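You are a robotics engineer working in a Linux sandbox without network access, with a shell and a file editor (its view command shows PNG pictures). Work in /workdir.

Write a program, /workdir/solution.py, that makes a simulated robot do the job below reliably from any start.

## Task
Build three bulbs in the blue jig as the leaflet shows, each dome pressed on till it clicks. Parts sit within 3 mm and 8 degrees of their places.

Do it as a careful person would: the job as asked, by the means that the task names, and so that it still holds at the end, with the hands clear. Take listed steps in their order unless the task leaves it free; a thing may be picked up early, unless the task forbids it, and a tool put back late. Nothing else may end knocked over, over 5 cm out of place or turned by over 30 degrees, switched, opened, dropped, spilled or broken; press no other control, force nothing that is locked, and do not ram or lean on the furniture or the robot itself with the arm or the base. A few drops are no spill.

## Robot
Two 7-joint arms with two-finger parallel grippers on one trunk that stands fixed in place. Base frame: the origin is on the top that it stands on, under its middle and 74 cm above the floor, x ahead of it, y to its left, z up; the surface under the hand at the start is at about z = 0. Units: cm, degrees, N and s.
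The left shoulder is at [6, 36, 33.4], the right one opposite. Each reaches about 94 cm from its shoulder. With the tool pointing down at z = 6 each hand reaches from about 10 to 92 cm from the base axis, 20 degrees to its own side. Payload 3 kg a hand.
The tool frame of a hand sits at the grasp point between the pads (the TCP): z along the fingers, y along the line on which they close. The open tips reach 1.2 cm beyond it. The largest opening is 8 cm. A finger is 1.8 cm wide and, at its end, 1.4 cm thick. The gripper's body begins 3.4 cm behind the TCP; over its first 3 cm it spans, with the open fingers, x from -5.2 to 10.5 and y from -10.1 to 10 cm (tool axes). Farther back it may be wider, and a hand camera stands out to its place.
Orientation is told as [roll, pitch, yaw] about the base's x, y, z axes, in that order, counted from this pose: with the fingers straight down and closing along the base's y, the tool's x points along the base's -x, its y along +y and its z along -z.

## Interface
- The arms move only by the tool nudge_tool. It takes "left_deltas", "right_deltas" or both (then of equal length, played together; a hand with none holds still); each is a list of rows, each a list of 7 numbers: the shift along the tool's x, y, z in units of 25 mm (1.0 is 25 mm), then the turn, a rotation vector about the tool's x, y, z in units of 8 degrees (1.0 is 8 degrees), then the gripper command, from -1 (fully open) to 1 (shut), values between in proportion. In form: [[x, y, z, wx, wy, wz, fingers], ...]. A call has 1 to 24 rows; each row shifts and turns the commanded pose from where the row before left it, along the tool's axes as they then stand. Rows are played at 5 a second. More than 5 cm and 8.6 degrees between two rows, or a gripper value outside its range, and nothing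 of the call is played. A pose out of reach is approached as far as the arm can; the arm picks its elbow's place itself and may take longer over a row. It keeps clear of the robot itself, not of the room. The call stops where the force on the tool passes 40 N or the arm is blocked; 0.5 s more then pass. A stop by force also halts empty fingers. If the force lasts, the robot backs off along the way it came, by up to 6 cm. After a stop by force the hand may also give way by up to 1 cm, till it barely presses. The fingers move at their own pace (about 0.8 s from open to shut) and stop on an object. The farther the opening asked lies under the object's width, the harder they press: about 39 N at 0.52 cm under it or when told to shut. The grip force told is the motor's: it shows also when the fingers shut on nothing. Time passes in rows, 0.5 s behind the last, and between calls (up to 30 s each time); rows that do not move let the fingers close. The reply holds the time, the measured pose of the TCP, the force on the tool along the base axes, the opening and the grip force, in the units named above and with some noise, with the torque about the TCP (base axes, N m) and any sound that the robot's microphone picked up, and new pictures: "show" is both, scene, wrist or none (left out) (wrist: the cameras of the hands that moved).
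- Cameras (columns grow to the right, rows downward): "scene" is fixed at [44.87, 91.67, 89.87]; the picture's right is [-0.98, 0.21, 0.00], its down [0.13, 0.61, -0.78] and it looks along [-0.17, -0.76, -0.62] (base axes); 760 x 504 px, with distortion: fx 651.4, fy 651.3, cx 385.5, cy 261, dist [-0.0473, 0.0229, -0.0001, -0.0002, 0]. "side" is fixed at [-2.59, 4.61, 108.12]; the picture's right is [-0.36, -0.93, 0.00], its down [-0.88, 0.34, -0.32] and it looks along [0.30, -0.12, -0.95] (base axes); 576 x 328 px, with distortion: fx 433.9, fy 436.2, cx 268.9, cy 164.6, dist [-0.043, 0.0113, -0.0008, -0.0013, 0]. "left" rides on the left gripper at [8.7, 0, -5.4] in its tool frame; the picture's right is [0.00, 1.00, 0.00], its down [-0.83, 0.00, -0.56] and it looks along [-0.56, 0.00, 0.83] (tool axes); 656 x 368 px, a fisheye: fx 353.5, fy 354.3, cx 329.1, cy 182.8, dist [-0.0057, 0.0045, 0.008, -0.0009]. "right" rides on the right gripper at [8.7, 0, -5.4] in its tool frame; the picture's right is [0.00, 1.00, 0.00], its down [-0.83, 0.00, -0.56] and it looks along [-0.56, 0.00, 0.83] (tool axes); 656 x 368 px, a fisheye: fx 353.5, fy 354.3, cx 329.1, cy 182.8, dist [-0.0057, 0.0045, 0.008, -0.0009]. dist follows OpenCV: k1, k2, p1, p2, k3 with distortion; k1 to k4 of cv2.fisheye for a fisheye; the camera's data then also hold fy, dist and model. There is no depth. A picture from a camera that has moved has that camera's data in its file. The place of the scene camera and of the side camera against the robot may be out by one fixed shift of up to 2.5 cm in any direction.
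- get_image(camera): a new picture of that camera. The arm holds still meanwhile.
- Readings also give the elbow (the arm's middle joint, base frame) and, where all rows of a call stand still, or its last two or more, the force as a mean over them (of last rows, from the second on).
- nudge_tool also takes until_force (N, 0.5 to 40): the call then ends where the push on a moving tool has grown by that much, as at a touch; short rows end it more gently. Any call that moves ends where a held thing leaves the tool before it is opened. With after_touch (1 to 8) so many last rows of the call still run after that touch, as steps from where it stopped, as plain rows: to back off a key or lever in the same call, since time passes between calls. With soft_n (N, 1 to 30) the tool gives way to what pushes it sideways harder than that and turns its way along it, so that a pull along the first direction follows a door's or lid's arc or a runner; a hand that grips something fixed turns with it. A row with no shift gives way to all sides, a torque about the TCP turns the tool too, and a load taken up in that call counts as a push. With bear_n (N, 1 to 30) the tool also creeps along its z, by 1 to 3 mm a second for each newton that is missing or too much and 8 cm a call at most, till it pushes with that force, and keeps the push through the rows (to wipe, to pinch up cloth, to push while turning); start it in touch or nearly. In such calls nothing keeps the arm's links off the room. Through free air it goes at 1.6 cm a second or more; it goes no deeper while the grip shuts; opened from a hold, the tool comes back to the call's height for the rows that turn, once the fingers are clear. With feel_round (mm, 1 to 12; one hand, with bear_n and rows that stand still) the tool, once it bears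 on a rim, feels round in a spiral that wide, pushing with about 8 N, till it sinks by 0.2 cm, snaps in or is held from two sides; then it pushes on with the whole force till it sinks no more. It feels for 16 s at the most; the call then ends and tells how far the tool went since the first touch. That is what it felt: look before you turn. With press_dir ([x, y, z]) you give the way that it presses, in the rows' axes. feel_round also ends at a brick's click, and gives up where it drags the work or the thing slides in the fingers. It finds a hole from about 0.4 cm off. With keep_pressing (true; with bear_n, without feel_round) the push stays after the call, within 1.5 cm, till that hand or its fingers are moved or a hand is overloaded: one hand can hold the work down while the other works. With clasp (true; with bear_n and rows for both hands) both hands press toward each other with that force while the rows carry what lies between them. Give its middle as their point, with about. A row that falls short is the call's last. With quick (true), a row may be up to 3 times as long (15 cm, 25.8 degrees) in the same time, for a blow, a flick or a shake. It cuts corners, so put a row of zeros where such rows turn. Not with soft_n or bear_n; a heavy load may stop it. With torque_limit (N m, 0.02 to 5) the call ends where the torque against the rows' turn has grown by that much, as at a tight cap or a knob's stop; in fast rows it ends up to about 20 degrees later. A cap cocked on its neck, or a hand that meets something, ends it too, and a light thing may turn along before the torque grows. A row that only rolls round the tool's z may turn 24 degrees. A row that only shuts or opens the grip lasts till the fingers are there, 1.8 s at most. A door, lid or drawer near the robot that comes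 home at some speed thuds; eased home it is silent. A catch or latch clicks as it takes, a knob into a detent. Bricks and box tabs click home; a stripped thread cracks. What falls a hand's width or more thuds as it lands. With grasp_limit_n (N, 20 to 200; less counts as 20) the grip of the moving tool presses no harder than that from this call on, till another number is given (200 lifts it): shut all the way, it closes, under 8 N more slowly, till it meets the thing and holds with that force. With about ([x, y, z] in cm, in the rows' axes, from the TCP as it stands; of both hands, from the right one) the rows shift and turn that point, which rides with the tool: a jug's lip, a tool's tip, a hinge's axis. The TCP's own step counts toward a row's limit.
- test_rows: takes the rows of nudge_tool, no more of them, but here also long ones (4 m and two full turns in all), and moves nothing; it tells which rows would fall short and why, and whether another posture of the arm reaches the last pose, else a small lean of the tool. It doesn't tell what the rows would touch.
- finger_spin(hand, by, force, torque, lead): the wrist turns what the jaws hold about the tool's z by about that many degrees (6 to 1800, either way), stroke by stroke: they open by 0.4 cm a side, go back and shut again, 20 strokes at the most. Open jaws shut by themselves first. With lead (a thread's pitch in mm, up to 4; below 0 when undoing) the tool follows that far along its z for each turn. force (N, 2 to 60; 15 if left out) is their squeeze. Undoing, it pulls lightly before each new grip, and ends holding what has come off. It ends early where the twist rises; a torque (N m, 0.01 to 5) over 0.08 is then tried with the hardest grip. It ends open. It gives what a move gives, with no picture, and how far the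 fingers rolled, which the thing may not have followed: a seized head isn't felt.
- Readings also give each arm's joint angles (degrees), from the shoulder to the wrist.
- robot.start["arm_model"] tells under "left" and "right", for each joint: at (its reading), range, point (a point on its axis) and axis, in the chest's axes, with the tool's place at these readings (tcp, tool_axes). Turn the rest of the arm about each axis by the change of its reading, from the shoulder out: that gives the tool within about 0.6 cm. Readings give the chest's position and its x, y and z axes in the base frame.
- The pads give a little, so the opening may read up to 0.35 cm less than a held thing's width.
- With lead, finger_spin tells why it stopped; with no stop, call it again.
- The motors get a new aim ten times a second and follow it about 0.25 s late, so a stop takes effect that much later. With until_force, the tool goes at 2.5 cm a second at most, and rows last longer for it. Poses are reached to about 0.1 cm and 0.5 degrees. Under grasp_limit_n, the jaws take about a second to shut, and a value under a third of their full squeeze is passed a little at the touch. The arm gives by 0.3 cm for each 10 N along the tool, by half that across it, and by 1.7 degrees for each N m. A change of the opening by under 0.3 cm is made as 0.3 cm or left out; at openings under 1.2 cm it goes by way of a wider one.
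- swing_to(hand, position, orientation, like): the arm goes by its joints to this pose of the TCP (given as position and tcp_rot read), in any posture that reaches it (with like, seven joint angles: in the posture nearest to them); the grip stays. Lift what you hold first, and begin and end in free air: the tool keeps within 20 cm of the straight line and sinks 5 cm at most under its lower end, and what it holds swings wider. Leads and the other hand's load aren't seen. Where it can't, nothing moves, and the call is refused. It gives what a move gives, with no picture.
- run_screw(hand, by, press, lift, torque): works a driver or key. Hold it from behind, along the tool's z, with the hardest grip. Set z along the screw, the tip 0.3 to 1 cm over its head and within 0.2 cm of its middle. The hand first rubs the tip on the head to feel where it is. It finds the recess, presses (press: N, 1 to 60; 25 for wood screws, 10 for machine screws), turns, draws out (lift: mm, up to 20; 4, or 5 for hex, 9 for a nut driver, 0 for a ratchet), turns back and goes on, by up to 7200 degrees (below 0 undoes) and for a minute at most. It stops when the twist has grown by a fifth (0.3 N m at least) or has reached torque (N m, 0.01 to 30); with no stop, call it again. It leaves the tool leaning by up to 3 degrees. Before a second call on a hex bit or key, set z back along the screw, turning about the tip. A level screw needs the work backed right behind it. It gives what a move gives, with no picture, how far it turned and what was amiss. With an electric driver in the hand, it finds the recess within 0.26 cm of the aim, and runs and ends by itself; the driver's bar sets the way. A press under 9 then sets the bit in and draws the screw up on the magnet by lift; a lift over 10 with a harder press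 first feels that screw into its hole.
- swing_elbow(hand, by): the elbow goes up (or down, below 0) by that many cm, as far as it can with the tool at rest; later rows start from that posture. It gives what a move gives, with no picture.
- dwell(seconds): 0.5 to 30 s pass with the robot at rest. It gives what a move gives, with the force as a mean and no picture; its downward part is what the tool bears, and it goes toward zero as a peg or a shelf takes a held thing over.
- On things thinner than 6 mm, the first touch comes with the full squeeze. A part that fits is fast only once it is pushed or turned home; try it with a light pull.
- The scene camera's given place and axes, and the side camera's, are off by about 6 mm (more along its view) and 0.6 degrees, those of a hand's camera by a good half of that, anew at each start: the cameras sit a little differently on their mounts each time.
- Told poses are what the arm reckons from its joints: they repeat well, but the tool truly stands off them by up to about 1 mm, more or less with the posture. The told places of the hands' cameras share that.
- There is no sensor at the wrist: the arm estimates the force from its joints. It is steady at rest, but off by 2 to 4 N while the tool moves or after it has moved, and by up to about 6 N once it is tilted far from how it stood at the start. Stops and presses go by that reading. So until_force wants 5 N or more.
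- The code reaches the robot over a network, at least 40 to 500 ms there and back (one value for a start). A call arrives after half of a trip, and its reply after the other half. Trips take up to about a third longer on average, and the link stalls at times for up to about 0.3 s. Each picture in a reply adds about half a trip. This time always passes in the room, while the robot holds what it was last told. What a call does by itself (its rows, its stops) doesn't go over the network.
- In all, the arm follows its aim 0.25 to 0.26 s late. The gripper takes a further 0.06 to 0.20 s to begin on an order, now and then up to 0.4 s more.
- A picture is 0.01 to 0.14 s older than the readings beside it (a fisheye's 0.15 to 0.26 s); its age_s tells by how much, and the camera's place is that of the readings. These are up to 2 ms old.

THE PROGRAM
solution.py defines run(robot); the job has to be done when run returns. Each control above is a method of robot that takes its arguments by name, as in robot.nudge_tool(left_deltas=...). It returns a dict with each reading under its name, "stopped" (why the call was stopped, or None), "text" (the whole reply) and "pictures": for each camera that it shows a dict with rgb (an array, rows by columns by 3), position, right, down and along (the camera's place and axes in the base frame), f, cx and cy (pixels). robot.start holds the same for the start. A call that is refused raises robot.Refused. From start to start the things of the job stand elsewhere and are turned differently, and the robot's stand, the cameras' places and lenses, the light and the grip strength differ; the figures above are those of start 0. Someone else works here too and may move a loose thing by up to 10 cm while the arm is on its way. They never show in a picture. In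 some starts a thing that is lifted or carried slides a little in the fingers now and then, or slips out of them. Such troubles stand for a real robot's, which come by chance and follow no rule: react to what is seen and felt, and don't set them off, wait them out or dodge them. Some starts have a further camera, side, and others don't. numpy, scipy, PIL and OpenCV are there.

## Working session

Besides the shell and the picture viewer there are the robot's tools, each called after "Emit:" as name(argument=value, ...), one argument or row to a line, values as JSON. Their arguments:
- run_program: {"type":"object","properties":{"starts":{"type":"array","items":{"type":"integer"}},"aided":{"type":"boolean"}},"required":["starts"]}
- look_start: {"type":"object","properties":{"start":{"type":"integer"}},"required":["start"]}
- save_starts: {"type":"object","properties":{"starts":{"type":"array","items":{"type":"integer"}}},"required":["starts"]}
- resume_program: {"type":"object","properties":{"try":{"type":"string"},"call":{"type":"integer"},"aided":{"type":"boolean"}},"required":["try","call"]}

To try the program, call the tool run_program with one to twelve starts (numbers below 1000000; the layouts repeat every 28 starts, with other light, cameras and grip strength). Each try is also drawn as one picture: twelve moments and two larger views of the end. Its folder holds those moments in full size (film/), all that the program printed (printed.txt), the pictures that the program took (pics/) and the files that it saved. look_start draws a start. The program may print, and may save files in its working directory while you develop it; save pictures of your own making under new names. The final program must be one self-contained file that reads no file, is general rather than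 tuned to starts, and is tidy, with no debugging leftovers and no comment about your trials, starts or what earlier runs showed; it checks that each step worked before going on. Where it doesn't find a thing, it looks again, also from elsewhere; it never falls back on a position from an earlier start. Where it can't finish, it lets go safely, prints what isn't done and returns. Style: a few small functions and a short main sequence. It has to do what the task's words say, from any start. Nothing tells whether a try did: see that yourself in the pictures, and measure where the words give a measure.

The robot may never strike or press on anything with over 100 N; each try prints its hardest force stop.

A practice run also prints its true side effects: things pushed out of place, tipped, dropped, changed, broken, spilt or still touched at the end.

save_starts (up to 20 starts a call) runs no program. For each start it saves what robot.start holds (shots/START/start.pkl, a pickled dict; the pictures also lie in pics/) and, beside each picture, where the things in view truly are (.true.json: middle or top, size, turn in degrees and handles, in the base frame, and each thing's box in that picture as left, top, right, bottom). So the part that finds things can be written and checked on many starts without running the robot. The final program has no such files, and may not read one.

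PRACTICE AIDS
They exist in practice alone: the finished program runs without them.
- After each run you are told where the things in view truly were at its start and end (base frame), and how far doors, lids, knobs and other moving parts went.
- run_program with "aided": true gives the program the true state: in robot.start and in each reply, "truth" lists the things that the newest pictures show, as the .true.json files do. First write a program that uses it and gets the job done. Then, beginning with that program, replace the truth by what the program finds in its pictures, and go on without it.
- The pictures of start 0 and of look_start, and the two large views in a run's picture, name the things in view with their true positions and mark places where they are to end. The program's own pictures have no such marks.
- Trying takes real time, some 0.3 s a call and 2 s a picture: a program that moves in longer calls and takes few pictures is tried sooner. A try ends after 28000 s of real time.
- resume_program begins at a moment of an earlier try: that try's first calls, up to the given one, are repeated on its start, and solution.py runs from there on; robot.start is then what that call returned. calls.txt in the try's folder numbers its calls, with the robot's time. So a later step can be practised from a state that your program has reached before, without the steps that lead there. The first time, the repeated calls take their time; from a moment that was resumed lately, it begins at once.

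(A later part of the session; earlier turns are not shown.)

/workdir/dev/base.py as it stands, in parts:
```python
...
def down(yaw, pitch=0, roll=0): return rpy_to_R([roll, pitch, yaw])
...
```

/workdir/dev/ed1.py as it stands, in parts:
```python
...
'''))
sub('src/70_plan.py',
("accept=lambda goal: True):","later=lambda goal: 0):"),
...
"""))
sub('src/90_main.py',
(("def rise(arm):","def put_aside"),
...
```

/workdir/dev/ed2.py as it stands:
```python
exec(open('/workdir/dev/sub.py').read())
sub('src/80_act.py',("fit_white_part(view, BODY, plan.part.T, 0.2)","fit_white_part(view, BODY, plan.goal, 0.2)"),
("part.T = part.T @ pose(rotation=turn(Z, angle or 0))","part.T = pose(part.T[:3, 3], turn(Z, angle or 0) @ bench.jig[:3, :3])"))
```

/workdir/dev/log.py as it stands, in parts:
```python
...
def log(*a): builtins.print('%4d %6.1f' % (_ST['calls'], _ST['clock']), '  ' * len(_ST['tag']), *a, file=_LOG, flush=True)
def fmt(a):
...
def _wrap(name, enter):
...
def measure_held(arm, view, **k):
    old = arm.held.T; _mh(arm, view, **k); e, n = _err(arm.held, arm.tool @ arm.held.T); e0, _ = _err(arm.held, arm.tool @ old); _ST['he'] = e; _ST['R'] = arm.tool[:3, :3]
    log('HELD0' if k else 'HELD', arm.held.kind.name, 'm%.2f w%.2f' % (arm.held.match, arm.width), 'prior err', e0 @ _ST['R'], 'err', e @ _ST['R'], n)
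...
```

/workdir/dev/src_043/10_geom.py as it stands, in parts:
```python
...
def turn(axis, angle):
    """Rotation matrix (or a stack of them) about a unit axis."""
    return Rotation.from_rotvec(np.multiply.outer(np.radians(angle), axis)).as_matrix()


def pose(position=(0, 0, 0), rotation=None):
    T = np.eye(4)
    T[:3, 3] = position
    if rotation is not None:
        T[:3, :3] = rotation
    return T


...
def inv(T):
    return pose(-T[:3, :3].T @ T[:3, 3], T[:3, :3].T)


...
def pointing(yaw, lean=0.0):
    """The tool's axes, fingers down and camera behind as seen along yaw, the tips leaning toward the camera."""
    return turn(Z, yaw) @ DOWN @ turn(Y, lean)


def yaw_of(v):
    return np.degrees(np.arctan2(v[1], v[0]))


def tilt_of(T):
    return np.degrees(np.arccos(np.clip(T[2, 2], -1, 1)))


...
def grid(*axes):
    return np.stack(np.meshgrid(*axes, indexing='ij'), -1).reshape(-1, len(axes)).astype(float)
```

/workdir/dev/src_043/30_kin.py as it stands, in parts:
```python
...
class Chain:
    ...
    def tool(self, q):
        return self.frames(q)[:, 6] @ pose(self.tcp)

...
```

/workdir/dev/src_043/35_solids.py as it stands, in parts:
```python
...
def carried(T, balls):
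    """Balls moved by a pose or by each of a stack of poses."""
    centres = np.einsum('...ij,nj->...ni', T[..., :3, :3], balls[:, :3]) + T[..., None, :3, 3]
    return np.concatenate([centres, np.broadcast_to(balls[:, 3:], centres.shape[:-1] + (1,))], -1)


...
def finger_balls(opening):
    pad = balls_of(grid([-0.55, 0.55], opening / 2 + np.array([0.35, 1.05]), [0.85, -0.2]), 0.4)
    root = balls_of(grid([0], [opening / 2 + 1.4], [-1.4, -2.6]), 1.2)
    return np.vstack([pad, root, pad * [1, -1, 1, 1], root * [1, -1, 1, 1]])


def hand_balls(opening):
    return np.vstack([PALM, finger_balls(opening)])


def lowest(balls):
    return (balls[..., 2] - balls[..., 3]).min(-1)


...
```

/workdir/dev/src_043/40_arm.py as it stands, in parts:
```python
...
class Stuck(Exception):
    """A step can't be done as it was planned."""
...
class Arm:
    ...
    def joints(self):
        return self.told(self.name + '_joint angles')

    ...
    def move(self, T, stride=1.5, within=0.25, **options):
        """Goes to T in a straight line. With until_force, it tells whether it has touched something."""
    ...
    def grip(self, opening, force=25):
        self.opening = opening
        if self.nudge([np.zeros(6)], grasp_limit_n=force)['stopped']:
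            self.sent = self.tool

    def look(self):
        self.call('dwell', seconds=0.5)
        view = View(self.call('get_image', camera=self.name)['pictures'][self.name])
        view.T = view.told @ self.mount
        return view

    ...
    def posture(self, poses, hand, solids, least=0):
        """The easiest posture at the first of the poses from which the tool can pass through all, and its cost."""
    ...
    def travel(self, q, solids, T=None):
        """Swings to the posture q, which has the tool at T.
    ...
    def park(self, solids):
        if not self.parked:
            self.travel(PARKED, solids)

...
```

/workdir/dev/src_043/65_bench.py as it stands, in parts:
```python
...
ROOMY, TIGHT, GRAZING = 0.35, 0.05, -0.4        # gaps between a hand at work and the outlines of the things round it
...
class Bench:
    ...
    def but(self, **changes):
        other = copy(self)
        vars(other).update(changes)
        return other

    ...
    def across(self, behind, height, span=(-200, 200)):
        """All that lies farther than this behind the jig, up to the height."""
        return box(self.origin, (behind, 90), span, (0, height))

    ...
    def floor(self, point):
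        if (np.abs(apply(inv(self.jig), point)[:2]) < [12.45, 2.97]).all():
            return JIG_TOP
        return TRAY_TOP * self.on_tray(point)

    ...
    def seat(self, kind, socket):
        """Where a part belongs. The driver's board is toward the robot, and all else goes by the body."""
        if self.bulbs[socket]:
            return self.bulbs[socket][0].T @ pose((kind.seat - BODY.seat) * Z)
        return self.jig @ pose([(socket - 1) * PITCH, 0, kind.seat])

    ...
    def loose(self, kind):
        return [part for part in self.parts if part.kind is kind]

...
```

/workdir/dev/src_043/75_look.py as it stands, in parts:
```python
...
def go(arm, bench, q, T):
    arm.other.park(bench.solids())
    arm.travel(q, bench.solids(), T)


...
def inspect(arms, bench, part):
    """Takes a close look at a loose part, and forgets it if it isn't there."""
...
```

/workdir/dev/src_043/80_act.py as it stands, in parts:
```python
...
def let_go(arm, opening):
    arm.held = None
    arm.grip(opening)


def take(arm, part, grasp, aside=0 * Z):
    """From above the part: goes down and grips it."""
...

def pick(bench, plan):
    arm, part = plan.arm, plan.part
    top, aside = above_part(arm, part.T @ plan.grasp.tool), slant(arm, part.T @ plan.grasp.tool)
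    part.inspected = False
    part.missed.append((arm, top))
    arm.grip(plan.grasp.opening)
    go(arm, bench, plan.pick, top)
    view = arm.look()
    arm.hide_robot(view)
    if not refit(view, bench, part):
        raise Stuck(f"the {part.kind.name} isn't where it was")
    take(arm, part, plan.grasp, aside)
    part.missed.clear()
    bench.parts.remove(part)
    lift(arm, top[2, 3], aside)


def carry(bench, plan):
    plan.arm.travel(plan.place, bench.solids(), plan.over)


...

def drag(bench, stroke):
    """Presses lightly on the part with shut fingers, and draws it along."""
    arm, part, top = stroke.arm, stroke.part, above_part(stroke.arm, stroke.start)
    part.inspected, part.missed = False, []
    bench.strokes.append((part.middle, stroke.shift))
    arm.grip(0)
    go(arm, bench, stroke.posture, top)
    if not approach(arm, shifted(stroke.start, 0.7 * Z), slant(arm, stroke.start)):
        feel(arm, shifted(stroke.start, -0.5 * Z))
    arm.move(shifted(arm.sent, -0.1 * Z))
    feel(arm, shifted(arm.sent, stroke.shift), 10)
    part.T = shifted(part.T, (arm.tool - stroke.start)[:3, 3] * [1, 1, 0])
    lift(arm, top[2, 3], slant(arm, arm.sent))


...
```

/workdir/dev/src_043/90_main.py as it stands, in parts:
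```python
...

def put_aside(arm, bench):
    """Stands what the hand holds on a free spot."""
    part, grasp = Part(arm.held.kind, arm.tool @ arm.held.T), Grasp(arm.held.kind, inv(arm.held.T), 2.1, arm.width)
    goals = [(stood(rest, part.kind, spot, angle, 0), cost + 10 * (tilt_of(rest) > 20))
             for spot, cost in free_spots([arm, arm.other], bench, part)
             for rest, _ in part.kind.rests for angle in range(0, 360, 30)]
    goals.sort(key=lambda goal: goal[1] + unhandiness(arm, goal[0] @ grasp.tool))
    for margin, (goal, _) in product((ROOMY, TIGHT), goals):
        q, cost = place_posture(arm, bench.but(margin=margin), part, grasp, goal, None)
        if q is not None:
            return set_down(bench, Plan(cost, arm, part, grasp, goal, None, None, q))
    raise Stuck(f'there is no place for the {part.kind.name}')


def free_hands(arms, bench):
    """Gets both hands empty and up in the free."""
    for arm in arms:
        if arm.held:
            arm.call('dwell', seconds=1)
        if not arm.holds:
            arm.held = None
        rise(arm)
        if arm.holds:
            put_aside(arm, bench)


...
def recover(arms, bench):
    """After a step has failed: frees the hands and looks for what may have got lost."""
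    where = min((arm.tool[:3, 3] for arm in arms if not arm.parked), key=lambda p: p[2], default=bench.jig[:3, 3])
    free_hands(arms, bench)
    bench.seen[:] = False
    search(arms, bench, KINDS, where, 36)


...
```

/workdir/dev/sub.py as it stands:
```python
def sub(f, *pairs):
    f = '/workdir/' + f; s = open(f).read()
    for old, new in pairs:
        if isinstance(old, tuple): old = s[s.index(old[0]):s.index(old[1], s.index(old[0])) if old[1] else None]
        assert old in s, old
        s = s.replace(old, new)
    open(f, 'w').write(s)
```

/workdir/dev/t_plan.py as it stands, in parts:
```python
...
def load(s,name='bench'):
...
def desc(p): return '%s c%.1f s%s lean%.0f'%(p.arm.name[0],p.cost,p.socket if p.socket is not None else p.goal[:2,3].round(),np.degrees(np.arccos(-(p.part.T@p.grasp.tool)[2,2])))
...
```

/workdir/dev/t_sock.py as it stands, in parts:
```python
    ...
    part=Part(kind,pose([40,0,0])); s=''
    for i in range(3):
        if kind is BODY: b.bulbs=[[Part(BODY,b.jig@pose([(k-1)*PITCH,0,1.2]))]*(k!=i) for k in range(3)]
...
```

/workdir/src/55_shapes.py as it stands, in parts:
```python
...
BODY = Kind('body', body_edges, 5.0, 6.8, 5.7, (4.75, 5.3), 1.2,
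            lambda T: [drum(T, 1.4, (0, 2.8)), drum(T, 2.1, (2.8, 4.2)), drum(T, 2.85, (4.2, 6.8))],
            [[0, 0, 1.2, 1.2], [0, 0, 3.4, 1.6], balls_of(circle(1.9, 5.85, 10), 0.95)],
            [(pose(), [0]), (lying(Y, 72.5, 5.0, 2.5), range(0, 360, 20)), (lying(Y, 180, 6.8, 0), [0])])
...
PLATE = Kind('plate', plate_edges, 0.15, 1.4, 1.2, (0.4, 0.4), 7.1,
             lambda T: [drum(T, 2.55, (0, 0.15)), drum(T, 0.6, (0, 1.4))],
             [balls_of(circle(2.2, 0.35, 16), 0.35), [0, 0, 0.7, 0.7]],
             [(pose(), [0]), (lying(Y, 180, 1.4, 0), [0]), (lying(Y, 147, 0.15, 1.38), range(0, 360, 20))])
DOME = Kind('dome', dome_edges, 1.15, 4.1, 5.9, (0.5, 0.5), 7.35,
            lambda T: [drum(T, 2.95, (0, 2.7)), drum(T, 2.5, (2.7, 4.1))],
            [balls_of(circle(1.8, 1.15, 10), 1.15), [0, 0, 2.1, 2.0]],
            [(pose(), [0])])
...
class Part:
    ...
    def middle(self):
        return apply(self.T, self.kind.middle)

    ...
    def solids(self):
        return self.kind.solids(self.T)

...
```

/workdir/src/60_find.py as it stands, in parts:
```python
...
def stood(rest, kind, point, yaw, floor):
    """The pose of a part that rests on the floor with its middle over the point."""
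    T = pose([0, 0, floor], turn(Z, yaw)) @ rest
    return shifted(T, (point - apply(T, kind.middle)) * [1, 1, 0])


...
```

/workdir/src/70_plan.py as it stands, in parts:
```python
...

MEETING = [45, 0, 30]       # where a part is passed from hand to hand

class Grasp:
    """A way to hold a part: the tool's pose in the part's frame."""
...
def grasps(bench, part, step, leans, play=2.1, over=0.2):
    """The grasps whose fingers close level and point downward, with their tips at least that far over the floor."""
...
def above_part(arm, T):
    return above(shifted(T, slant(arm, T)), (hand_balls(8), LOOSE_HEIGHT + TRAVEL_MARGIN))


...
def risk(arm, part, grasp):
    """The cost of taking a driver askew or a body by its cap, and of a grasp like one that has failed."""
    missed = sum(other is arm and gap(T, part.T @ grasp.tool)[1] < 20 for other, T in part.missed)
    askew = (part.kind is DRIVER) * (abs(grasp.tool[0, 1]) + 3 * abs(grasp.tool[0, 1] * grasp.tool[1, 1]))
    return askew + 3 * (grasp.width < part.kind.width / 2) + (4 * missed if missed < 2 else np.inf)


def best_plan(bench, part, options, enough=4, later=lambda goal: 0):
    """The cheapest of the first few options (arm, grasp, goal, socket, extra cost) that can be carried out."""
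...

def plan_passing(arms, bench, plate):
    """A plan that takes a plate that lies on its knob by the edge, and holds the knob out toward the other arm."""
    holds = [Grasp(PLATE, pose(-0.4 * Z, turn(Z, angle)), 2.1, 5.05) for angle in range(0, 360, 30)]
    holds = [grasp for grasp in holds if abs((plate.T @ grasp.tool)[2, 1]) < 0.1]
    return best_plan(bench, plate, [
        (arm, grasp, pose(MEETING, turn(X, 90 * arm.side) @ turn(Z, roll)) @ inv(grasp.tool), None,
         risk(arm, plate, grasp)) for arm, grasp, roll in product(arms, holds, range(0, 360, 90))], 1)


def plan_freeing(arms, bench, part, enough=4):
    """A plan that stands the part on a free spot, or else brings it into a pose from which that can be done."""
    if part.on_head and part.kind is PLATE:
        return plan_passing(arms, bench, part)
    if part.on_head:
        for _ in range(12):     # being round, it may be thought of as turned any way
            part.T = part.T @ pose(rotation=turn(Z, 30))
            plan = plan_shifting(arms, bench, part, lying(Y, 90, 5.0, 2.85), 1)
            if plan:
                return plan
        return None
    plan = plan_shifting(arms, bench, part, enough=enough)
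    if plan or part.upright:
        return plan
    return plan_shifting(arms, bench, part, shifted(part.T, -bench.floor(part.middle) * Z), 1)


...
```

```bash
cd /workdir && python3 - <<'EOF'
exec(open('/workdir/dev/sub.py').read())
sub('src/70_plan.py', ('MEETING = [45, 0, 30]       # where a part is passed from hand to hand', 'MEETING = [47, 0, 26]       # above this place, a part is passed from hand to hand'))
sub('src/80_act.py', ('''def drag(bench, stroke):''', '''def reach_for_knob(arm, bench, plate, across):
    """Brings the open hand before the knob of a plate that the other hand holds in that grasp. Its own grasp."""
    holds = [Grasp(PLATE, pose(1.6 * Z, across.tool[:3, :3] @ pointing(angle)), 2.1) for angle in (90, -90)]
    ways = [[plate.T @ grasp.tool @ pose(-back * Z) for back in (12, 0)] for grasp in holds]
    options = [(*arm.posture(way, hand_balls(8), bench.solids()), way[0], grasp) for way, grasp in zip(ways, holds)]
    q, _, T, grasp = min(options, key=lambda option: option[1])
    if q is None:
        raise Stuck(f"the {arm.name} hand can't reach the plate")
    arm.grip(grasp.opening)
    arm.travel(q, bench.solids(), T)
    return grasp


def pass_on(bench, plan):
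    """Turns a plate right side up: the other hand takes it by the knob and sets it down."""
    giver, taker = plan.arm, plan.arm.other
    carry(bench, plan)
    measure_held(giver, giver.look())
    plate = Part(PLATE, giver.tool @ giver.held.T)
    grasp = reach_for_knob(taker, bench, plate, plan.grasp)
    try:
        take(taker, plate, grasp, 4 * plate.T[:3, 2])
        let_go(giver, plan.grasp.opening)
    finally:
        giver.move(giver.sent @ pose(-12 * Z), within=3)
    giver.park(bench.solids())
    put_aside(taker, bench)


def drag(bench, stroke):'''))
# move put_aside next to set_down
s=open('src/90_main.py').read()
i=s.index('def put_aside'); j=s.index('def free_hands')
block=s[i:j]; open('src/90_main.py','w').write(s[:i]+s[j:])
sub('src/80_act.py', ('def reach_for_knob(', block+'def reach_for_knob('))
sub('src/90_main.py', ('''    else:
        pick(bench, plan)
        (set_down''', '''    elif plan.part.kind is PLATE and plan.part.on_head:
        pick(bench, plan)
        pass_on(bench, plan)
    else:
        pick(bench, plan)
        (set_down'''))
EOF
cat > dev/x_plate.py <<'EOF'

# ==== dev: turn plates over, forget them, then right them again
_wrap('pass_on', True)
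def _flip_plate(arms, bench, part, rest):
    inspect(arms, bench, part)
    gs = list(grasps(bench, part, 30, [0]))
    plan = best_plan(bench, part, [(arm, g, pose(MEETING, turn(X, 90 * arm.side) @ turn(Z, roll)) @ inv(g.tool), None, 0) for arm, g, roll in product(arms, gs, range(0, 360, 90))], 1)
    if not plan: return
    pick(bench, plan); carry(bench, plan)
    giver, taker = plan.arm, plan.arm.other
    plate = Part(PLATE, giver.tool @ giver.held.T)
    holds = [Grasp(PLATE, pose(-0.4 * Z, plan.grasp.tool[:3, :3] @ pointing(a)), 2.1, 5.05) for a in (90, -90)]
    ways = [[plate.T @ g.tool @ pose(-b * Z) for b in (12, 0)] for g in holds]
    q, _, T, g = min([(*taker.posture(w, hand_balls(8), bench.solids()), w[0], g) for w, g in zip(ways, holds)], key=lambda o: o[1])
    taker.grip(g.opening); taker.travel(q, bench.solids(), T)
    take(taker, plate, g, -4 * plate.T[:3, 2]); log('NOTE staged grip', taker.width)
    let_go(giver, plan.grasp.opening); giver.move(giver.sent @ pose(-12 * Z), within=3); giver.park(bench.solids())
    g = Grasp(PLATE, pose(-0.4 * Z), 2.1, 5.05); taker.held.T = inv(g.tool)
    old = PLATE.rests; PLATE.rests = [old[rest]]
    try:
        part, spots = Part(PLATE, taker.tool @ taker.held.T), None
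        put_aside(taker, bench)
    finally: PLATE.rests = old
    bench.parts.pop(); log('NOTE flipped')
def fit_all(arms, bench, kind):
    if kind is not BODY: return
    for part, rest in zip(sorted(bench.loose(PLATE), key=lambda p: -p.middle[0]), (1, 2)):
        try: _flip_plate(arms, bench, part, rest)
        except Stuck: log('NOTE flipfail'); recover(arms, bench)
    recover(arms, bench)
    log('NOTE plates', bench.loose(PLATE))
    for _ in range(8):
        for part in bench.loose(PLATE):
            if part.on_head:
                try:
                    inspect(arms, bench, part); log('NOTE seen', part)
                    plan = plan_freeing(arms, bench, part); pick(bench, plan); pass_on(bench, plan)
                except Stuck: recover(arms, bench)
    for part in bench.loose(PLATE): inspect(arms, bench, part)
LIMIT = 900
EOF
./mk.sh dev/log.py dev/x_plate.py && bash dev/imp.sh && cat > dev/t_pass.py <<'EOF'
__name__='x'
exec(open('/workdir/dev/t_plan.py').read())
for s in (229,224,203,209):
  for r in (1,2):
    arms,b,d=load(s)
    part=max(b.loose(PLATE),key=lambda p:p.middle[0])
    part.T=stood(PLATE.rests[r][0],PLATE,part.middle,40,0)
    t=time.time(); p=plan_freeing(arms,b,part)
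    if p is None: print(s,r,'none'); continue
    print(s,r,desc(p),p.over[:3,3],'tips',lowest(carried(part.T@p.grasp.tool,finger_balls(5))).round(2),'%.1fs'%(time.time()-t))
    g,tk=p.arm,p.arm.other
    go(g,b,p.pick,above_part(g,part.T@p.grasp.tool)); g.held=Part(PLATE,inv(p.grasp.tool)); g.grip(5.05); b.parts.remove(part)
    carry(b,p); plate=Part(PLATE,g.tool@g.held.T); gr=reach_for_knob(tk,b,plate,p.grasp)
    print('  ',g.joints.round(),tk.joints.round(),tk.tool[:3,3],(inv(g.tool)@tk.tool).round(2)[:3].tolist(),g.robot.log.count('swing'),'%.1fs'%(time.time()-t))
EOF
python3 dev/t_pass.py
```

```text
imports ok
229 1 r c6.5 s[47.  0.] lean0 [47.   0.  33.8] tips 0.55 0.0s
   [-59.  76.  98. 143.  59.   9.  45.] [-87.  78.  96. 153.  28.  25. -20.] [47.  14.  33.8] [[0.0, -1.0, -0.0, -0.0], [-1.0, -0.0, 0.0, -0.0], [-0.0, 0.0, -1.0, 14.0]] 11 11.0s
229 2 r c7.9 s[47.  0.] lean33 [47.   0.  33.8] tips 0.43 0.0s
   [-59.  76.  98. 143.  59.   9.  45.] [-87.  78.  96. 153.  28.  25. -20.] [47.  14.  33.8] [[0.0, -1.0, -0.0, -0.0], [-1.0, -0.0, 0.0, -0.0], [-0.0, 0.0, -1.0, 14.0]] 11 7.3s
224 1 none
224 2 none
203 1 l c6.9 s[47. -0.] lean0 [47.    0.   38.85] tips 0.55 0.0s
   [-61.  71. 104. 142.  60.  10. -38.] [-87.  83. 100. 153.  15.  23. -93.] [ 47.   -14.    38.85] [[0.0, 1.0, -0.0, 0.0], [1.0, -0.0, 0.0, 0.0], [0.0, -0.0, -1.0, 14.0]] 10 6.0s
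203 2 l c10.0 s[47. -0.] lean33 [47.    0.   38.85] tips 0.43 0.1s
   [-61.  71. 104. 142.  60.  10. -38.] [-87.  83. 100. 153.  15.  23. -93.] [ 47.   -14.    38.85] [[0.0, 1.0, -0.0, 0.0], [1.0, -0.0, 0.0, 0.0], [0.0, -0.0, -1.0, 14.0]] 11 5.5s
209 1 r c7.2 s[47.  0.] lean0 [47.   0.  33.8] tips 0.55 0.0s/workdir/src/80_act.py:62: UserWarning: Gimbal lock detected. Setting third angle to zero since it is not possible to uniquely determine all angles.
  plan.arm.travel(plan.place, bench.solids(), plan.over)
Traceback (most recent call last):
  File "/workdir/dev/t_pass.py", line 13, in <module>
    carry(b,p); plate=Part(PLATE,g.tool@g.held.T); gr=reach_for_knob(tk,b,plate,p.grasp)
                                                      ~~~~~~~~~~~~~~^^^^^^^^^^^^^^^^^^^^
  File "/workdir/src/80_act.py", line 101, in reach_for_knob
    raise Stuck(f"the {arm.name} hand can't reach the plate")
x.Stuck: the left hand can't reach the plate
```

```bash
cd /workdir && python3 - <<'EOF'
exec(open('/workdir/dev/sub.py').read())
sub('src/70_plan.py', ('MEETING = [47, 0, 26]', 'MEETING = [52, 0, 30]'), ('product(arms, holds, range(0, 360, 90))], 1)', 'product(arms, holds, range(45, 360, 90))], 1)'))
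sub('src/80_act.py', ('for back in (12, 0)]', 'for back in (10, 0)]'))
sub('dev/x_plate.py', ('range(0, 360, 90))], 1)', 'range(45, 360, 90))], 1)'), ('for b in (12, 0)', 'for b in (10, 0)'))
EOF
cat > dev/t_pass.py <<'EOF'
__name__='x'
exec(open('/workdir/dev/t_plan.py').read())
for s in map(int,sys.argv[1:]):
    arms,b,d=load(s); out=[]
    for part in b.loose(PLATE):
      for r in (1,2):
        part.T=stood(PLATE.rests[r][0],PLATE,part.middle,40,0)
        p=next(filter(None,(plan_freeing(arms,b.but(margin=m),part) for m in (ROOMY,TIGHT,GRAZING))),None)
        if p is None: out.append('none%s'%part.middle[:2].round()); continue
        plate=p.over@inv(p.grasp.tool); tk=p.arm.other
        holds = [Grasp(PLATE, pose(1.6 * Z, p.grasp.tool[:3, :3] @ pointing(angle)), 2.1) for angle in (90, -90)]
        c=min(tk.posture([plate@g.tool@pose(-k*Z) for k in (10,0)],hand_balls(8),b.solids())[1] for g in holds)
        out.append('%s%.0f/%.1f'%(p.arm.name[0],p.cost,c))
    print(s,p and p.over[:3,3],' '.join(out))
EOF
python3 dev/t_pass.py 224 225 198 227 228 229 202 203 204 233 206 207 208 209 210 183
```

```text
224 None none[ 20. -49.] none[ 20. -49.] r10/1.2 r8/1.2 none[ 21. -27.] none[ 21. -27.]
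225 None r10/1.2 none[ 20. -54.] r7/1.2 r9/1.2 none[ 19. -32.] none[ 19. -32.]
198 [52.    0.   40.79] none[  2. -24.] none[  2. -24.] none[12.  1.] none[12.  1.] r7/1.2 l9/1.2
227 [52.    0.   40.79] l7/1.3 l12/1.3 r8/1.3 l11/1.3 r7/1.3 l8/1.3
228 [52.    0.   40.79] r9/1.3 r9/1.3 none[ 21. -39.] none[ 21. -39.] r6/1.3 r7/1.3
229 None r9/1.3 r9/1.3 r6/1.3 r8/1.3 none[  5. -23.] none[  5. -23.]
202 [52.    0.   40.79] r6/1.3 r8/1.3 r6/1.3 r8/1.3 r6/1.3 r7/1.3
203 None r11/1.2 none[ 24. -25.] l7/1.2 l10/1.2 none[12.  2.] none[12.  2.]
204 None r9/1.3 r8/1.3 none[ 21. -44.] none[ 21. -44.] none[  7. -53.] none[  7. -53.]
233 [52.    0.   40.79] r13/1.3 none[ 26. -36.] r7/1.3 l8/1.3 r6/1.3 r9/1.3
206 None none[ 16. -44.] none[ 16. -44.] l8/1.2 none[ 23. -19.] l10/1.2 none[ 12. -18.]
207 None r6/1.3 r8/1.3 none[ 17. -52.] none[ 17. -52.] none[  9. -56.] none[  9. -56.]
208 None none[ 11. -48.] none[ 11. -48.] r9/1.3 none[ 30. -35.] none[ 19. -26.] none[ 19. -26.]
209 [52.    0.   40.79] r6/1.3 r8/1.3 r6/1.3 r9/1.3 r7/1.3 r9/1.3
210 None l9/1.2 none[ 16. -19.] l7/1.2 r18/1.2 none[12.  2.] none[12.  2.]
183 [52.    0.   40.79] r8/1.3 r7/1.3 r6/1.3 r8/1.3 r6/1.3 r8/1.3
```

```bash
cd /workdir && python3 - <<'EOF'
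exec(open('/workdir/dev/sub.py').read())
s=open('src/70_plan.py').read()
i=s.index('def plan_passing'); j=s.index('def plan_freeing')
s=s[:i]+'''def plan_passing(arms, bench, plate):
    """A plan that takes a plate that lies on its knob by the edge, and holds the knob out toward the other arm."""
    tools = [pose(rotation=turn(Z, angle) @ turn(Y, lean)) @ pose(-0.55 * Z)
             for angle, lean in grid(range(0, 360, 15), [0, 18, -18, 33, -33, 45, -45])]
    holds = [Grasp(PLATE, T, 1.4, 5.05) for T in tools if abs((plate.T @ T)[2, 1]) < 0.2
             and lowest(carried(plate.T @ T, finger_balls(5))) > bench.floor(plate.middle) + 0.15]
    goals = {arm: [pose(MEETING, turn(X, 90 * arm.side) @ turn(Z, roll)) for roll in range(0, 360, 90)] for arm in arms}
    return best_plan(bench, plate, [(arm, grasp, goal, None, risk(arm, plate, grasp) + tilt_of(grasp.tool) / 15)
                                    for arm, grasp in product(arms, holds) for goal in goals[arm]], 1)


'''+s[j:]
open('src/70_plan.py','w').write(s)
sub('src/80_act.py', ('''    holds = [Grasp(PLATE, pose(1.6 * Z, across.tool[:3, :3] @ pointing(angle)), 2.1) for angle in (90, -90)]
''', '''    holds = [Grasp(PLATE, pose(1.6 * Z, pointing(yaw_of(across.tool[:3, 1]) + angle)), 2.1) for angle in (0, 180)]
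'''))
sub('dev/t_pass.py', ("pose(1.6 * Z, p.grasp.tool[:3, :3] @ pointing(angle)), 2.1) for angle in (90, -90)", "pose(1.6 * Z, pointing(yaw_of(p.grasp.tool[:3, 1]) + angle)), 2.1) for angle in (0, 180)"),
 ("    for part in b.loose(PLATE):", "    b.parts=[p for p in b.parts if p.kind in (PLATE,DOME)]; b.bulbs=[[Part(BODY,b.seat(BODY,i))] for i in range(3)]\n    for part in b.loose(PLATE):"))
EOF
python3 dev/t_pass.py 224 225 198 227 228 229 202 203 204 233 206 207 208 209 210 183; sed -n 1,30p src/30_kin.py | head -5
```

```text
224 [52.1   0.39 35.73] r11/1.2 none[ 20. -49.] r10/1.3 r8/1.2 l9/1.2 l11/1.2
225 None r10/1.2 r11/1.2 l7/1.2 l7/1.2 none[ 19. -32.] none[ 19. -32.]
198 [52.   -0.46 38.23] l16/1.2 none[  2. -24.] r9/1.2 l10/1.2 r7/1.2 r7/1.2
227 [52.04 -0.52 40.53] l7/1.2 l10/1.2 r9/1.2 none[23.  4.] r7/1.2 r7/1.2
228 [52.04 -0.52 40.53] r9/1.3 r9/1.2 r13/1.2 none[ 21. -39.] r6/1.2 r7/1.2
229 None r9/1.3 r8/1.2 r6/1.3 r7/1.2 l13/1.2 none[  5. -23.]
202 [51.96 -0.52 36.25] r6/1.4 r7/1.4 r6/1.4 r7/1.3 r6/1.3 r9/1.7
203 [51.9   0.39 35.73] r12/1.2 l8/1.2 l7/1.2 r8/1.2 r9/1.2 l10/1.2
204 [51.96 -0.52 40.53] r8/1.4 r7/1.7 none[ 21. -44.] none[ 21. -44.] r12/2.1 r13/1.3
233 [52.04 -0.52 40.53] l9/1.2 r12/1.2 r7/1.2 r7/1.2 r6/1.2 r7/1.2
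206 [52.    0.46 35.65] none[ 16. -44.] none[ 16. -44.] l8/1.2 r15/1.2 l8/1.2 l8/1.2
207 [51.96 -0.52 36.25] r6/1.4 r7/1.4 r13/1.7 r15/2.4 r11/1.4 r12/1.7
208 [52.1   0.39 35.73] none[ 11. -48.] none[ 11. -48.] r9/1.2 r10/1.2 l9/1.2 l9/1.2
209 [52.08 -0.46 38.1 ] r6/1.4 r7/1.4 r6/1.4 r7/1.4 r7/1.4 r7/1.4
210 None l9/1.3 l9/1.2 l7/1.2 r9/1.2 r10/1.2 none[12.  2.]
183 [52.   -0.46 38.23] r9/1.4 r7/1.3 r6/1.4 r7/1.4 r6/1.4 r7/1.4
# ---------------------------------------------------------------- arm kinematics

class Chain:
    """An arm's kinematics, from robot.start['arm_model']. Joint angles are as read."""
```

```bash
cd /workdir && sed -i 's/for roll in range(0, 360, 90)\] for arm in arms}/for roll in (40, 130, 220, 310)] for arm in arms}/' src/70_plan.py && ./mk.sh dev/log.py dev/x_plate.py && bash dev/imp.sh; awk 'length>120' src/*.py
```

```text
imports ok
    goals = {arm: [pose(MEETING, turn(X, 90 * arm.side) @ turn(Z, roll)) for roll in (40, 130, 220, 310)] for arm in arms}
```

Emit:
run_program(
  starts=[202,209,227,183],
  aided=true,
)

```text
start 202: the program ran to its end; ended at 904 s after 479 calls; force stops 0; side effects: none; picture: runs/044_start202/film.png
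truly, at the start (base frame, cm): bulb body middle [34.7, -24.6, 4.0], turned -144.0 degrees; bulb driver middle [21.9, -15.8, 2.1], turned 125.0 degrees; diode plate middle [17.1, -82.9, 0.7], turned -119.0 degrees; bulb body middle [12.7, -22.3, 3.4], turned 27.0 degrees; bulb driver middle [35.3, -46.5, 1.5], turned 53.0 degrees; diode plate middle [28.2, -76.5, 0.7], turned -6.0 degrees; bulb body middle [42.5, -41.5, 3.4], turned 72.0 degrees; bulb driver middle [34.8, -35.3, 1.5], turned 122.0 degrees; diode plate middle [35.6, -61.5, 0.7], turned -163.0 degrees; opal dome middle [17.7, -67.1, 2.1], turned -142.0 degrees; opal dome middle [45.7, -82.4, 2.1], turned 3.0 degrees; opal dome middle [33.5, -90.7, 2.1], turned 75.0 degrees; leaflet middle [61.1, -30.9, 13.3], turned -92.0 degrees; scrap tray middle [32.2, 16.0, 1.5], turned -90.0 degrees
truly, at the end (base frame, cm): bulb body middle [34.7, -24.6, 4.0], turned -144.0 degrees; bulb driver middle [21.9, -15.8, 2.1], turned 125.0 degrees; diode plate middle [17.1, -82.9, 0.7], turned -119.0 degrees; bulb body middle [12.7, -22.3, 3.4], turned 27.0 degrees; bulb driver middle [35.3, -46.5, 1.5], turned 53.0 degrees; diode plate middle [46.6, 2.7, 2.3], turned 130.0 degrees; bulb body middle [42.5, -41.5, 3.4], turned 72.0 degrees; bulb driver middle [34.8, -35.3, 1.5], turned 122.0 degrees; diode plate middle [46.4, 3.1, 0.7], turned 13.0 degrees; opal dome middle [17.7, -67.1, 2.1], turned -142.0 degrees; opal dome middle [45.7, -82.4, 2.1], turned 3.0 degrees; opal dome middle [33.5, -90.7, 2.1], turned 75.0 degrees; leaflet middle [61.1, -30.9, 13.3], turned -92.0 degrees

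start 209: the program ran to its end; ended at 901 s after 426 calls; force stops 0; side effects: none; picture: runs/044_start209/film.png
truly, at the start (base frame, cm): bulb body middle [16.7, -25.8, 3.4], turned 142.0 degrees; bulb driver middle [45.1, -12.5, 1.5], turned 96.0 degrees; diode plate middle [42.1, -39.6, 0.7], turned 73.0 degrees; bulb body middle [23.0, -4.7, 4.0], turned -153.0 degrees; bulb driver middle [39.9, -8.9, 1.5], turned 46.0 degrees; diode plate middle [26.1, -72.4, 0.7], turned -161.0 degrees; bulb body middle [40.1, -16.9, 2.0], turned 61.0 degrees; bulb driver middle [42.4, -13.1, 1.5], turned 83.0 degrees; diode plate middle [36.7, -77.0, 0.7], turned -18.0 degrees; opal dome middle [39.6, -27.9, 2.1], turned -106.0 degrees; opal dome middle [19.9, -42.7, 2.1], turned 40.0 degrees; opal dome middle [34.8, -60.2, 2.1], turned 147.0 degrees; leaflet middle [59.3, -31.5, 13.3], turned -93.0 degrees
truly, at the end (base frame, cm): bulb body middle [16.7, -25.8, 3.4], turned 142.0 degrees; bulb driver middle [45.1, -12.5, 1.5], turned 96.0 degrees; diode plate middle [46.2, 4.1, 0.7], turned 137.0 degrees; bulb body middle [23.0, -4.7, 4.0], turned -153.0 degrees; bulb driver middle [39.9, -8.9, 1.5], turned 46.0 degrees; diode plate middle [26.1, -72.4, 0.7], turned -161.0 degrees; bulb body middle [40.1, -16.9, 2.0], turned 61.0 degrees; bulb driver middle [42.4, -13.1, 1.5], turned 83.0 degrees; diode plate middle [46.5, 3.9, 2.3], turned -158.0 degrees; opal dome middle [39.6, -27.9, 2.1], turned -106.0 degrees; opal dome middle [19.9, -42.7, 2.1], turned 40.0 degrees; opal dome middle [34.8, -60.2, 2.1], turned 147.0 degrees; leaflet middle [59.3, -31.5, 13.3], turned -93.0 degrees

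start 227: the program ran to its end; ended at 414 s after 197 calls; force stops 0; side effects: none; picture: runs/044_start227/film.png
truly, at the start (base frame, cm): bulb body middle [28.5, 25.9, 4.0], turned 14.0 degrees; bulb driver middle [26.8, 40.4, 1.5], turned 130.0 degrees; diode plate middle [23.2, 3.9, 0.7], turned -101.0 degrees; bulb body middle [12.9, 0.5, 3.4], turned 83.0 degrees; bulb driver middle [41.3, 7.8, 1.5], turned 111.0 degrees; diode plate middle [14.8, -10.5, 0.7], turned -103.0 degrees; bulb body middle [46.4, 23.8, 3.4], turned -1.0 degrees; bulb driver middle [40.4, 33.7, 1.5], turned -28.0 degrees; diode plate middle [44.9, -17.3, 0.7], turned 164.0 degrees; opal dome middle [27.0, -22.8, 2.1], turned 172.0 degrees; opal dome middle [23.9, -49.5, 2.1], turned -53.0 degrees; opal dome middle [17.4, -23.4, 2.1], turned 172.0 degrees; leaflet middle [62.2, -12.6, 13.3], turned -90.0 degrees
truly, at the end (base frame, cm): bulb body middle [28.5, 25.9, 4.0], turned 14.0 degrees; bulb driver middle [26.8, 40.4, 1.5], turned 130.0 degrees; diode plate middle [46.9, -3.0, 0.7], turned 135.0 degrees; bulb body middle [12.9, 0.5, 3.4], turned 83.0 degrees; bulb driver middle [41.3, 7.8, 1.5], turned 111.0 degrees; diode plate middle [14.8, -10.5, 0.7], turned -103.0 degrees; bulb body middle [46.4, 23.8, 3.4], turned -1.0 degrees; bulb driver middle [40.4, 33.7, 1.5], turned -28.0 degrees; diode plate middle [44.3, -0.7, 0.7], turned 71.0 degrees; opal dome middle [27.0, -22.8, 2.1], turned 172.0 degrees; opal dome middle [23.9, -49.5, 2.1], turned -53.0 degrees; opal dome middle [17.4, -23.4, 2.1], turned 172.0 degrees

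start 183: the program ran to its end; ended at 903 s after 480 calls; force stops 0; side effects: none; picture: runs/044_start183/film.png
truly, at the start (base frame, cm): bulb body middle [4.8, -22.1, 3.4], turned 52.0 degrees; bulb driver middle [30.3, -15.9, 2.1], turned 157.0 degrees; diode plate middle [22.2, -64.9, 0.7], turned 102.0 degrees; bulb body middle [40.7, -30.0, 3.4], turned -29.0 degrees; bulb driver middle [20.9, -30.8, 1.5], turned 111.0 degrees; diode plate middle [20.0, -81.8, 0.7], turned -143.0 degrees; bulb body middle [23.1, 3.6, 3.4], turned -117.0 degrees; bulb driver middle [31.6, -7.1, 2.1], turned 131.0 degrees; diode plate middle [47.6, -71.3, 0.7], turned -100.0 degrees; opal dome middle [31.0, -63.2, 2.1], turned 109.0 degrees; opal dome middle [4.2, -56.8, 2.1], turned 95.0 degrees; opal dome middle [47.8, -54.9, 2.1], turned -60.0 degrees; leaflet middle [58.9, -24.8, 13.3], turned -92.0 degrees
truly, at the end (base frame, cm): bulb body middle [4.8, -22.1, 3.4], turned 52.0 degrees; bulb driver middle [30.3, -15.9, 2.1], turned 157.0 degrees; diode plate middle [46.3, 7.6, 2.3], turned -158.0 degrees; bulb body middle [40.7, -30.0, 3.4], turned -29.0 degrees; bulb driver middle [20.9, -30.8, 1.5], turned 111.0 degrees; diode plate middle [20.0, -81.8, 0.7], turned -143.0 degrees; bulb body middle [23.1, 3.6, 3.4], turned -117.0 degrees; bulb driver middle [31.6, -7.1, 2.1], turned 131.0 degrees; diode plate middle [46.0, 8.0, 0.7], turned 130.0 degrees; opal dome middle [31.0, -63.2, 2.1], turned 109.0 degrees; opal dome middle [4.2, -56.8, 2.1], turned 95.0 degrees; opal dome middle [47.8, -54.9, 2.1], turned -60.0 degrees
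```

```bash
cd /workdir && for s in 227 202; do echo == $s; grep -v " pic \| = *$" runs/044_start$s/log.txt | sed -n '/inspect/,$p' | cut -c1-190 | head -44; done
```

```text
== 227
  60  112.4  inspect   <plate [ 44.93 -17.37  -0.01] yaw0 tilt0.0 m1.00 d45>
  64  124.7  pick  <plan right <plate [ 44.77 -17.49   0.02] yaw0 tilt0.0 m1.00 d21> cost6.6 sockNone goal[52.   1.6 30. ] g[0. 0. 0.]>
  71  141.3    REFIT plate True moved [ 0.05  0.24 -0.03] err [-0.07  0.05 -0.  ] tilt 0.0/0 yaw 0/164.0
  84  177.9  NOTE staged grip 4.97
  89  190.6  put_aside left 
  89  190.6    set_down  <plan left <plate [52.02  1.56 40.93] yaw-180 tilt90.3 m1.00 d0> cost0.5 sockNone goal[44.19 -0.98  1.4 ] g[  0. 180.   0.]>
  95  202.3      HELD plate m0.57 w4.95 prior err [ 0.16  0.04 -0.04] err [ 0.08 -0.11  0.01] tilt 179.3/180 yaw 150/81.0
  98  209.1      ! row 8  F by as much  [44.25 -0.87  1.85] w 4.95 foot 1.40
 100  212.1  NOTE flipped
 100  212.1  inspect   <plate [23.29  3.89 -0.  ] yaw0 tilt0.0 m1.00 d43>
 104  216.4  pick  <plan right <plate [23.09  3.69  0.03] yaw0 tilt0.0 m1.00 d21> cost7.6 sockNone goal[52.   1.6 30. ] g[  0.   0. 150.]>
 111  232.8    REFIT plate True moved [ 0.04  0.18 -0.03] err [-0.08 -0.03  0.  ] tilt 0.0/0 yaw 0/-101.0
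 124  263.8  NOTE staged grip 4.97
 129  275.7  put_aside left 
 129  275.7    set_down  <plan left <plate [51.96  1.53 40.82] yaw-180 tilt90.4 m1.00 d0> cost5.1 sockNone goal[44.12 -0.94  1.51] g[  0. 180.   0.]>
 135  291.2      HELD plate m0.52 w4.95 prior err [-0.27 -0.05 -0.05] err [ 0.19 -0.18 -0.02] tilt 149.8/147 yaw 150/124.0
 138  296.8      ! row 3  F by as much  [44.3  -0.94  3.43] w 4.95 foot 2.83
 140  299.8  NOTE flipped
 140  299.8  recover  
 141  301.0    search   [body driver plate dome] [44.27 -0.89  8.87] 36
 191  400.4  NOTE plates [<<run_path>.Part object at 0x7fe0c8b80350>]
 191  400.4  inspect   <plate [ 14.92 -10.47   0.  ] yaw0 tilt0.0 m1.00 d38>
 197  414.0  real 301.82765674591064 cpu 30.245199526
== 202
  67  119.9  inspect   <plate [ 35.6  -61.56  -0.01] yaw0 tilt0.0 m1.00 d46>
  71  132.9  pick  <plan right <plate [ 35.63 -61.5    0.01] yaw0 tilt0.0 m1.00 d21> cost6.3 sockNone goal[52.   1.6 30. ] g[  0.   0. -30.]>
  75  139.4    REFIT plate True moved [ 0.03 -0.01 -0.03] err [ 0.06 -0.01 -0.02] tilt 0.0/0 yaw -0/-163.0
  88  182.9  NOTE staged grip 4.96
  94  196.3  put_aside left 
  94  196.3    set_down  <plan left <plate [51.97  1.55 40.8 ] yaw180 tilt90.2 m1.00 d0> cost0.5 sockNone goal[46.24  3.05  1.4 ] g[  0. 180.   0.]>
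  98  204.0      HELD plate m0.98 w4.96 prior err [ 0.09 -0.02  0.02] err [ 0.11 -0.1   0.12] tilt 179.6/180 yaw 150/13.0
 101  210.3      ! row 7  F by as much  [46.34  3.14  1.81] w 4.96 foot 1.31
 103  213.3  NOTE flipped
 103  213.3  inspect   <plate [ 28.25 -76.46  -0.02] yaw0 tilt0.0 m0.88 d27>
 109  223.8  pick  <plan right <plate [ 28.24 -76.48   0.  ] yaw0 tilt0.0 m1.00 d21> cost6.3 sockNone goal[52.   1.6 30. ] g[  0.   0. -90.]>
 113  228.8    REFIT plate True moved [-0.02  0.01 -0.02] err [ 0.02  0.03 -0.02] tilt 0.0/0 yaw 0/-6.0
 128  264.6  NOTE staged grip 4.96
 134  278.0  put_aside left 
 134  278.0    set_down  <plan left <plate [51.93  1.55 40.81] yaw180 tilt90.2 m1.00 d0> cost4.9 sockNone goal[46.2   3.12  1.51] g[  0. 180.   0.]>
 138  286.5      HELD plate m0.74 w4.96 prior err [ 0.11 -0.01 -0.05] err [ 0.07 -0.11 -0.02] tilt 148.7/147 yaw 120/128.0
 141  291.9      ! row 3  F by as much  [46.14  3.34  3.15] w 4.96 foot 2.82
 143  294.7  NOTE flipped
 143  294.7  recover  
 144  295.8    search   [body driver plate dome] [46.11  3.34  8.82] 36
 192  383.8  NOTE plates [<<run_path>.Part object at 0x7fa64f346060>, <<run_path>.Part object at 0x7fa64ec4af50>]
 192  383.8  inspect   <plate [46.29  3.    1.42] yaw180 tilt180.0 m0.88 d36>
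 196  391.9    STUCK the plate is gone
 196  391.9  recover  
 197  393.7    search   [body driver plate dome] [50.32  3.99 13.04] 36
 241  474.4  inspect   <plate [46.2   3.98  1.52] yaw114 tilt147.6 m0.84 d44>
 245  482.9    STUCK the plate is gone
 245  482.9  recover  
 246  484.7    search   [body driver plate dome] [50.28  4.92 13.15] 36
 292  566.5  inspect   <plate [46.35  3.11  1.42] yaw180 tilt179.9 m0.84 d36>
 296  575.0    STUCK the plate is gone
 296  575.0  recover  
 297  577.0    search   [body driver plate dome] [50.44  4.09 13.07] 36
 341  654.7  inspect   <plate [46.4   3.14  1.41] yaw180 tilt180.0 m0.82 d37>
 345  662.8    STUCK the plate is gone
 345  662.8  recover  
 346  664.8    search   [body driver plate dome] [50.47  4.15 12.99] 36
 391  745.8  inspect   <plate [46.35  3.11  1.42] yaw180 tilt179.9 m0.84 d36>
 395  753.8    STUCK the plate is gone
 395  753.8  recover  
 396  755.9    search   [body driver plate dome] [50.39  4.09 13.02] 36
 443  838.5  inspect   <plate [46.39  3.1   1.41] yaw180 tilt179.9 m0.86 d36>
 447  846.2    STUCK the plate is gone
 447  846.2  recover  
```

```bash
cd /workdir && python3 - <<'EOF'
exec(open('/workdir/dev/sub.py').read())
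sub('dev/x_plate.py', ("    bench.parts.pop(); log('NOTE flipped')", "    log('NOTE flipped')"),
 ("    recover(arms, bench)\n    log('NOTE plates', bench.loose(PLATE))", "    bench.parts = [p for p in bench.parts if not p.on_head]\n    recover(arms, bench)\n    log('NOTE plates', fmt(bench.loose(PLATE)))"),
 ("log('NOTE seen', part)", "log('NOTE seen', fmt(part))"), ("range(8):", "range(3):"))
sub('src/70_plan.py', ("    goals = {arm: [pose(MEETING, turn(X, 90 * arm.side) @ turn(Z, roll)) for roll in (40, 130, 220, 310)] for arm in arms}\n",
 "    rolls = turn(Z, [40, 130, 220, 310])\n    goals = {arm: [pose(MEETING, turn(X, 90 * arm.side) @ roll) for roll in rolls] for arm in arms}\n"))
EOF
./mk.sh dev/log.py dev/x_plate.py && bash dev/imp.sh && python3 dev/t_pass.py 202
```

```text
imports ok
202 [52.07 -0.52 40.18] r6/1.3 r7/1.4 r6/1.3 r7/1.4 r6/1.4 r9/1.3
```

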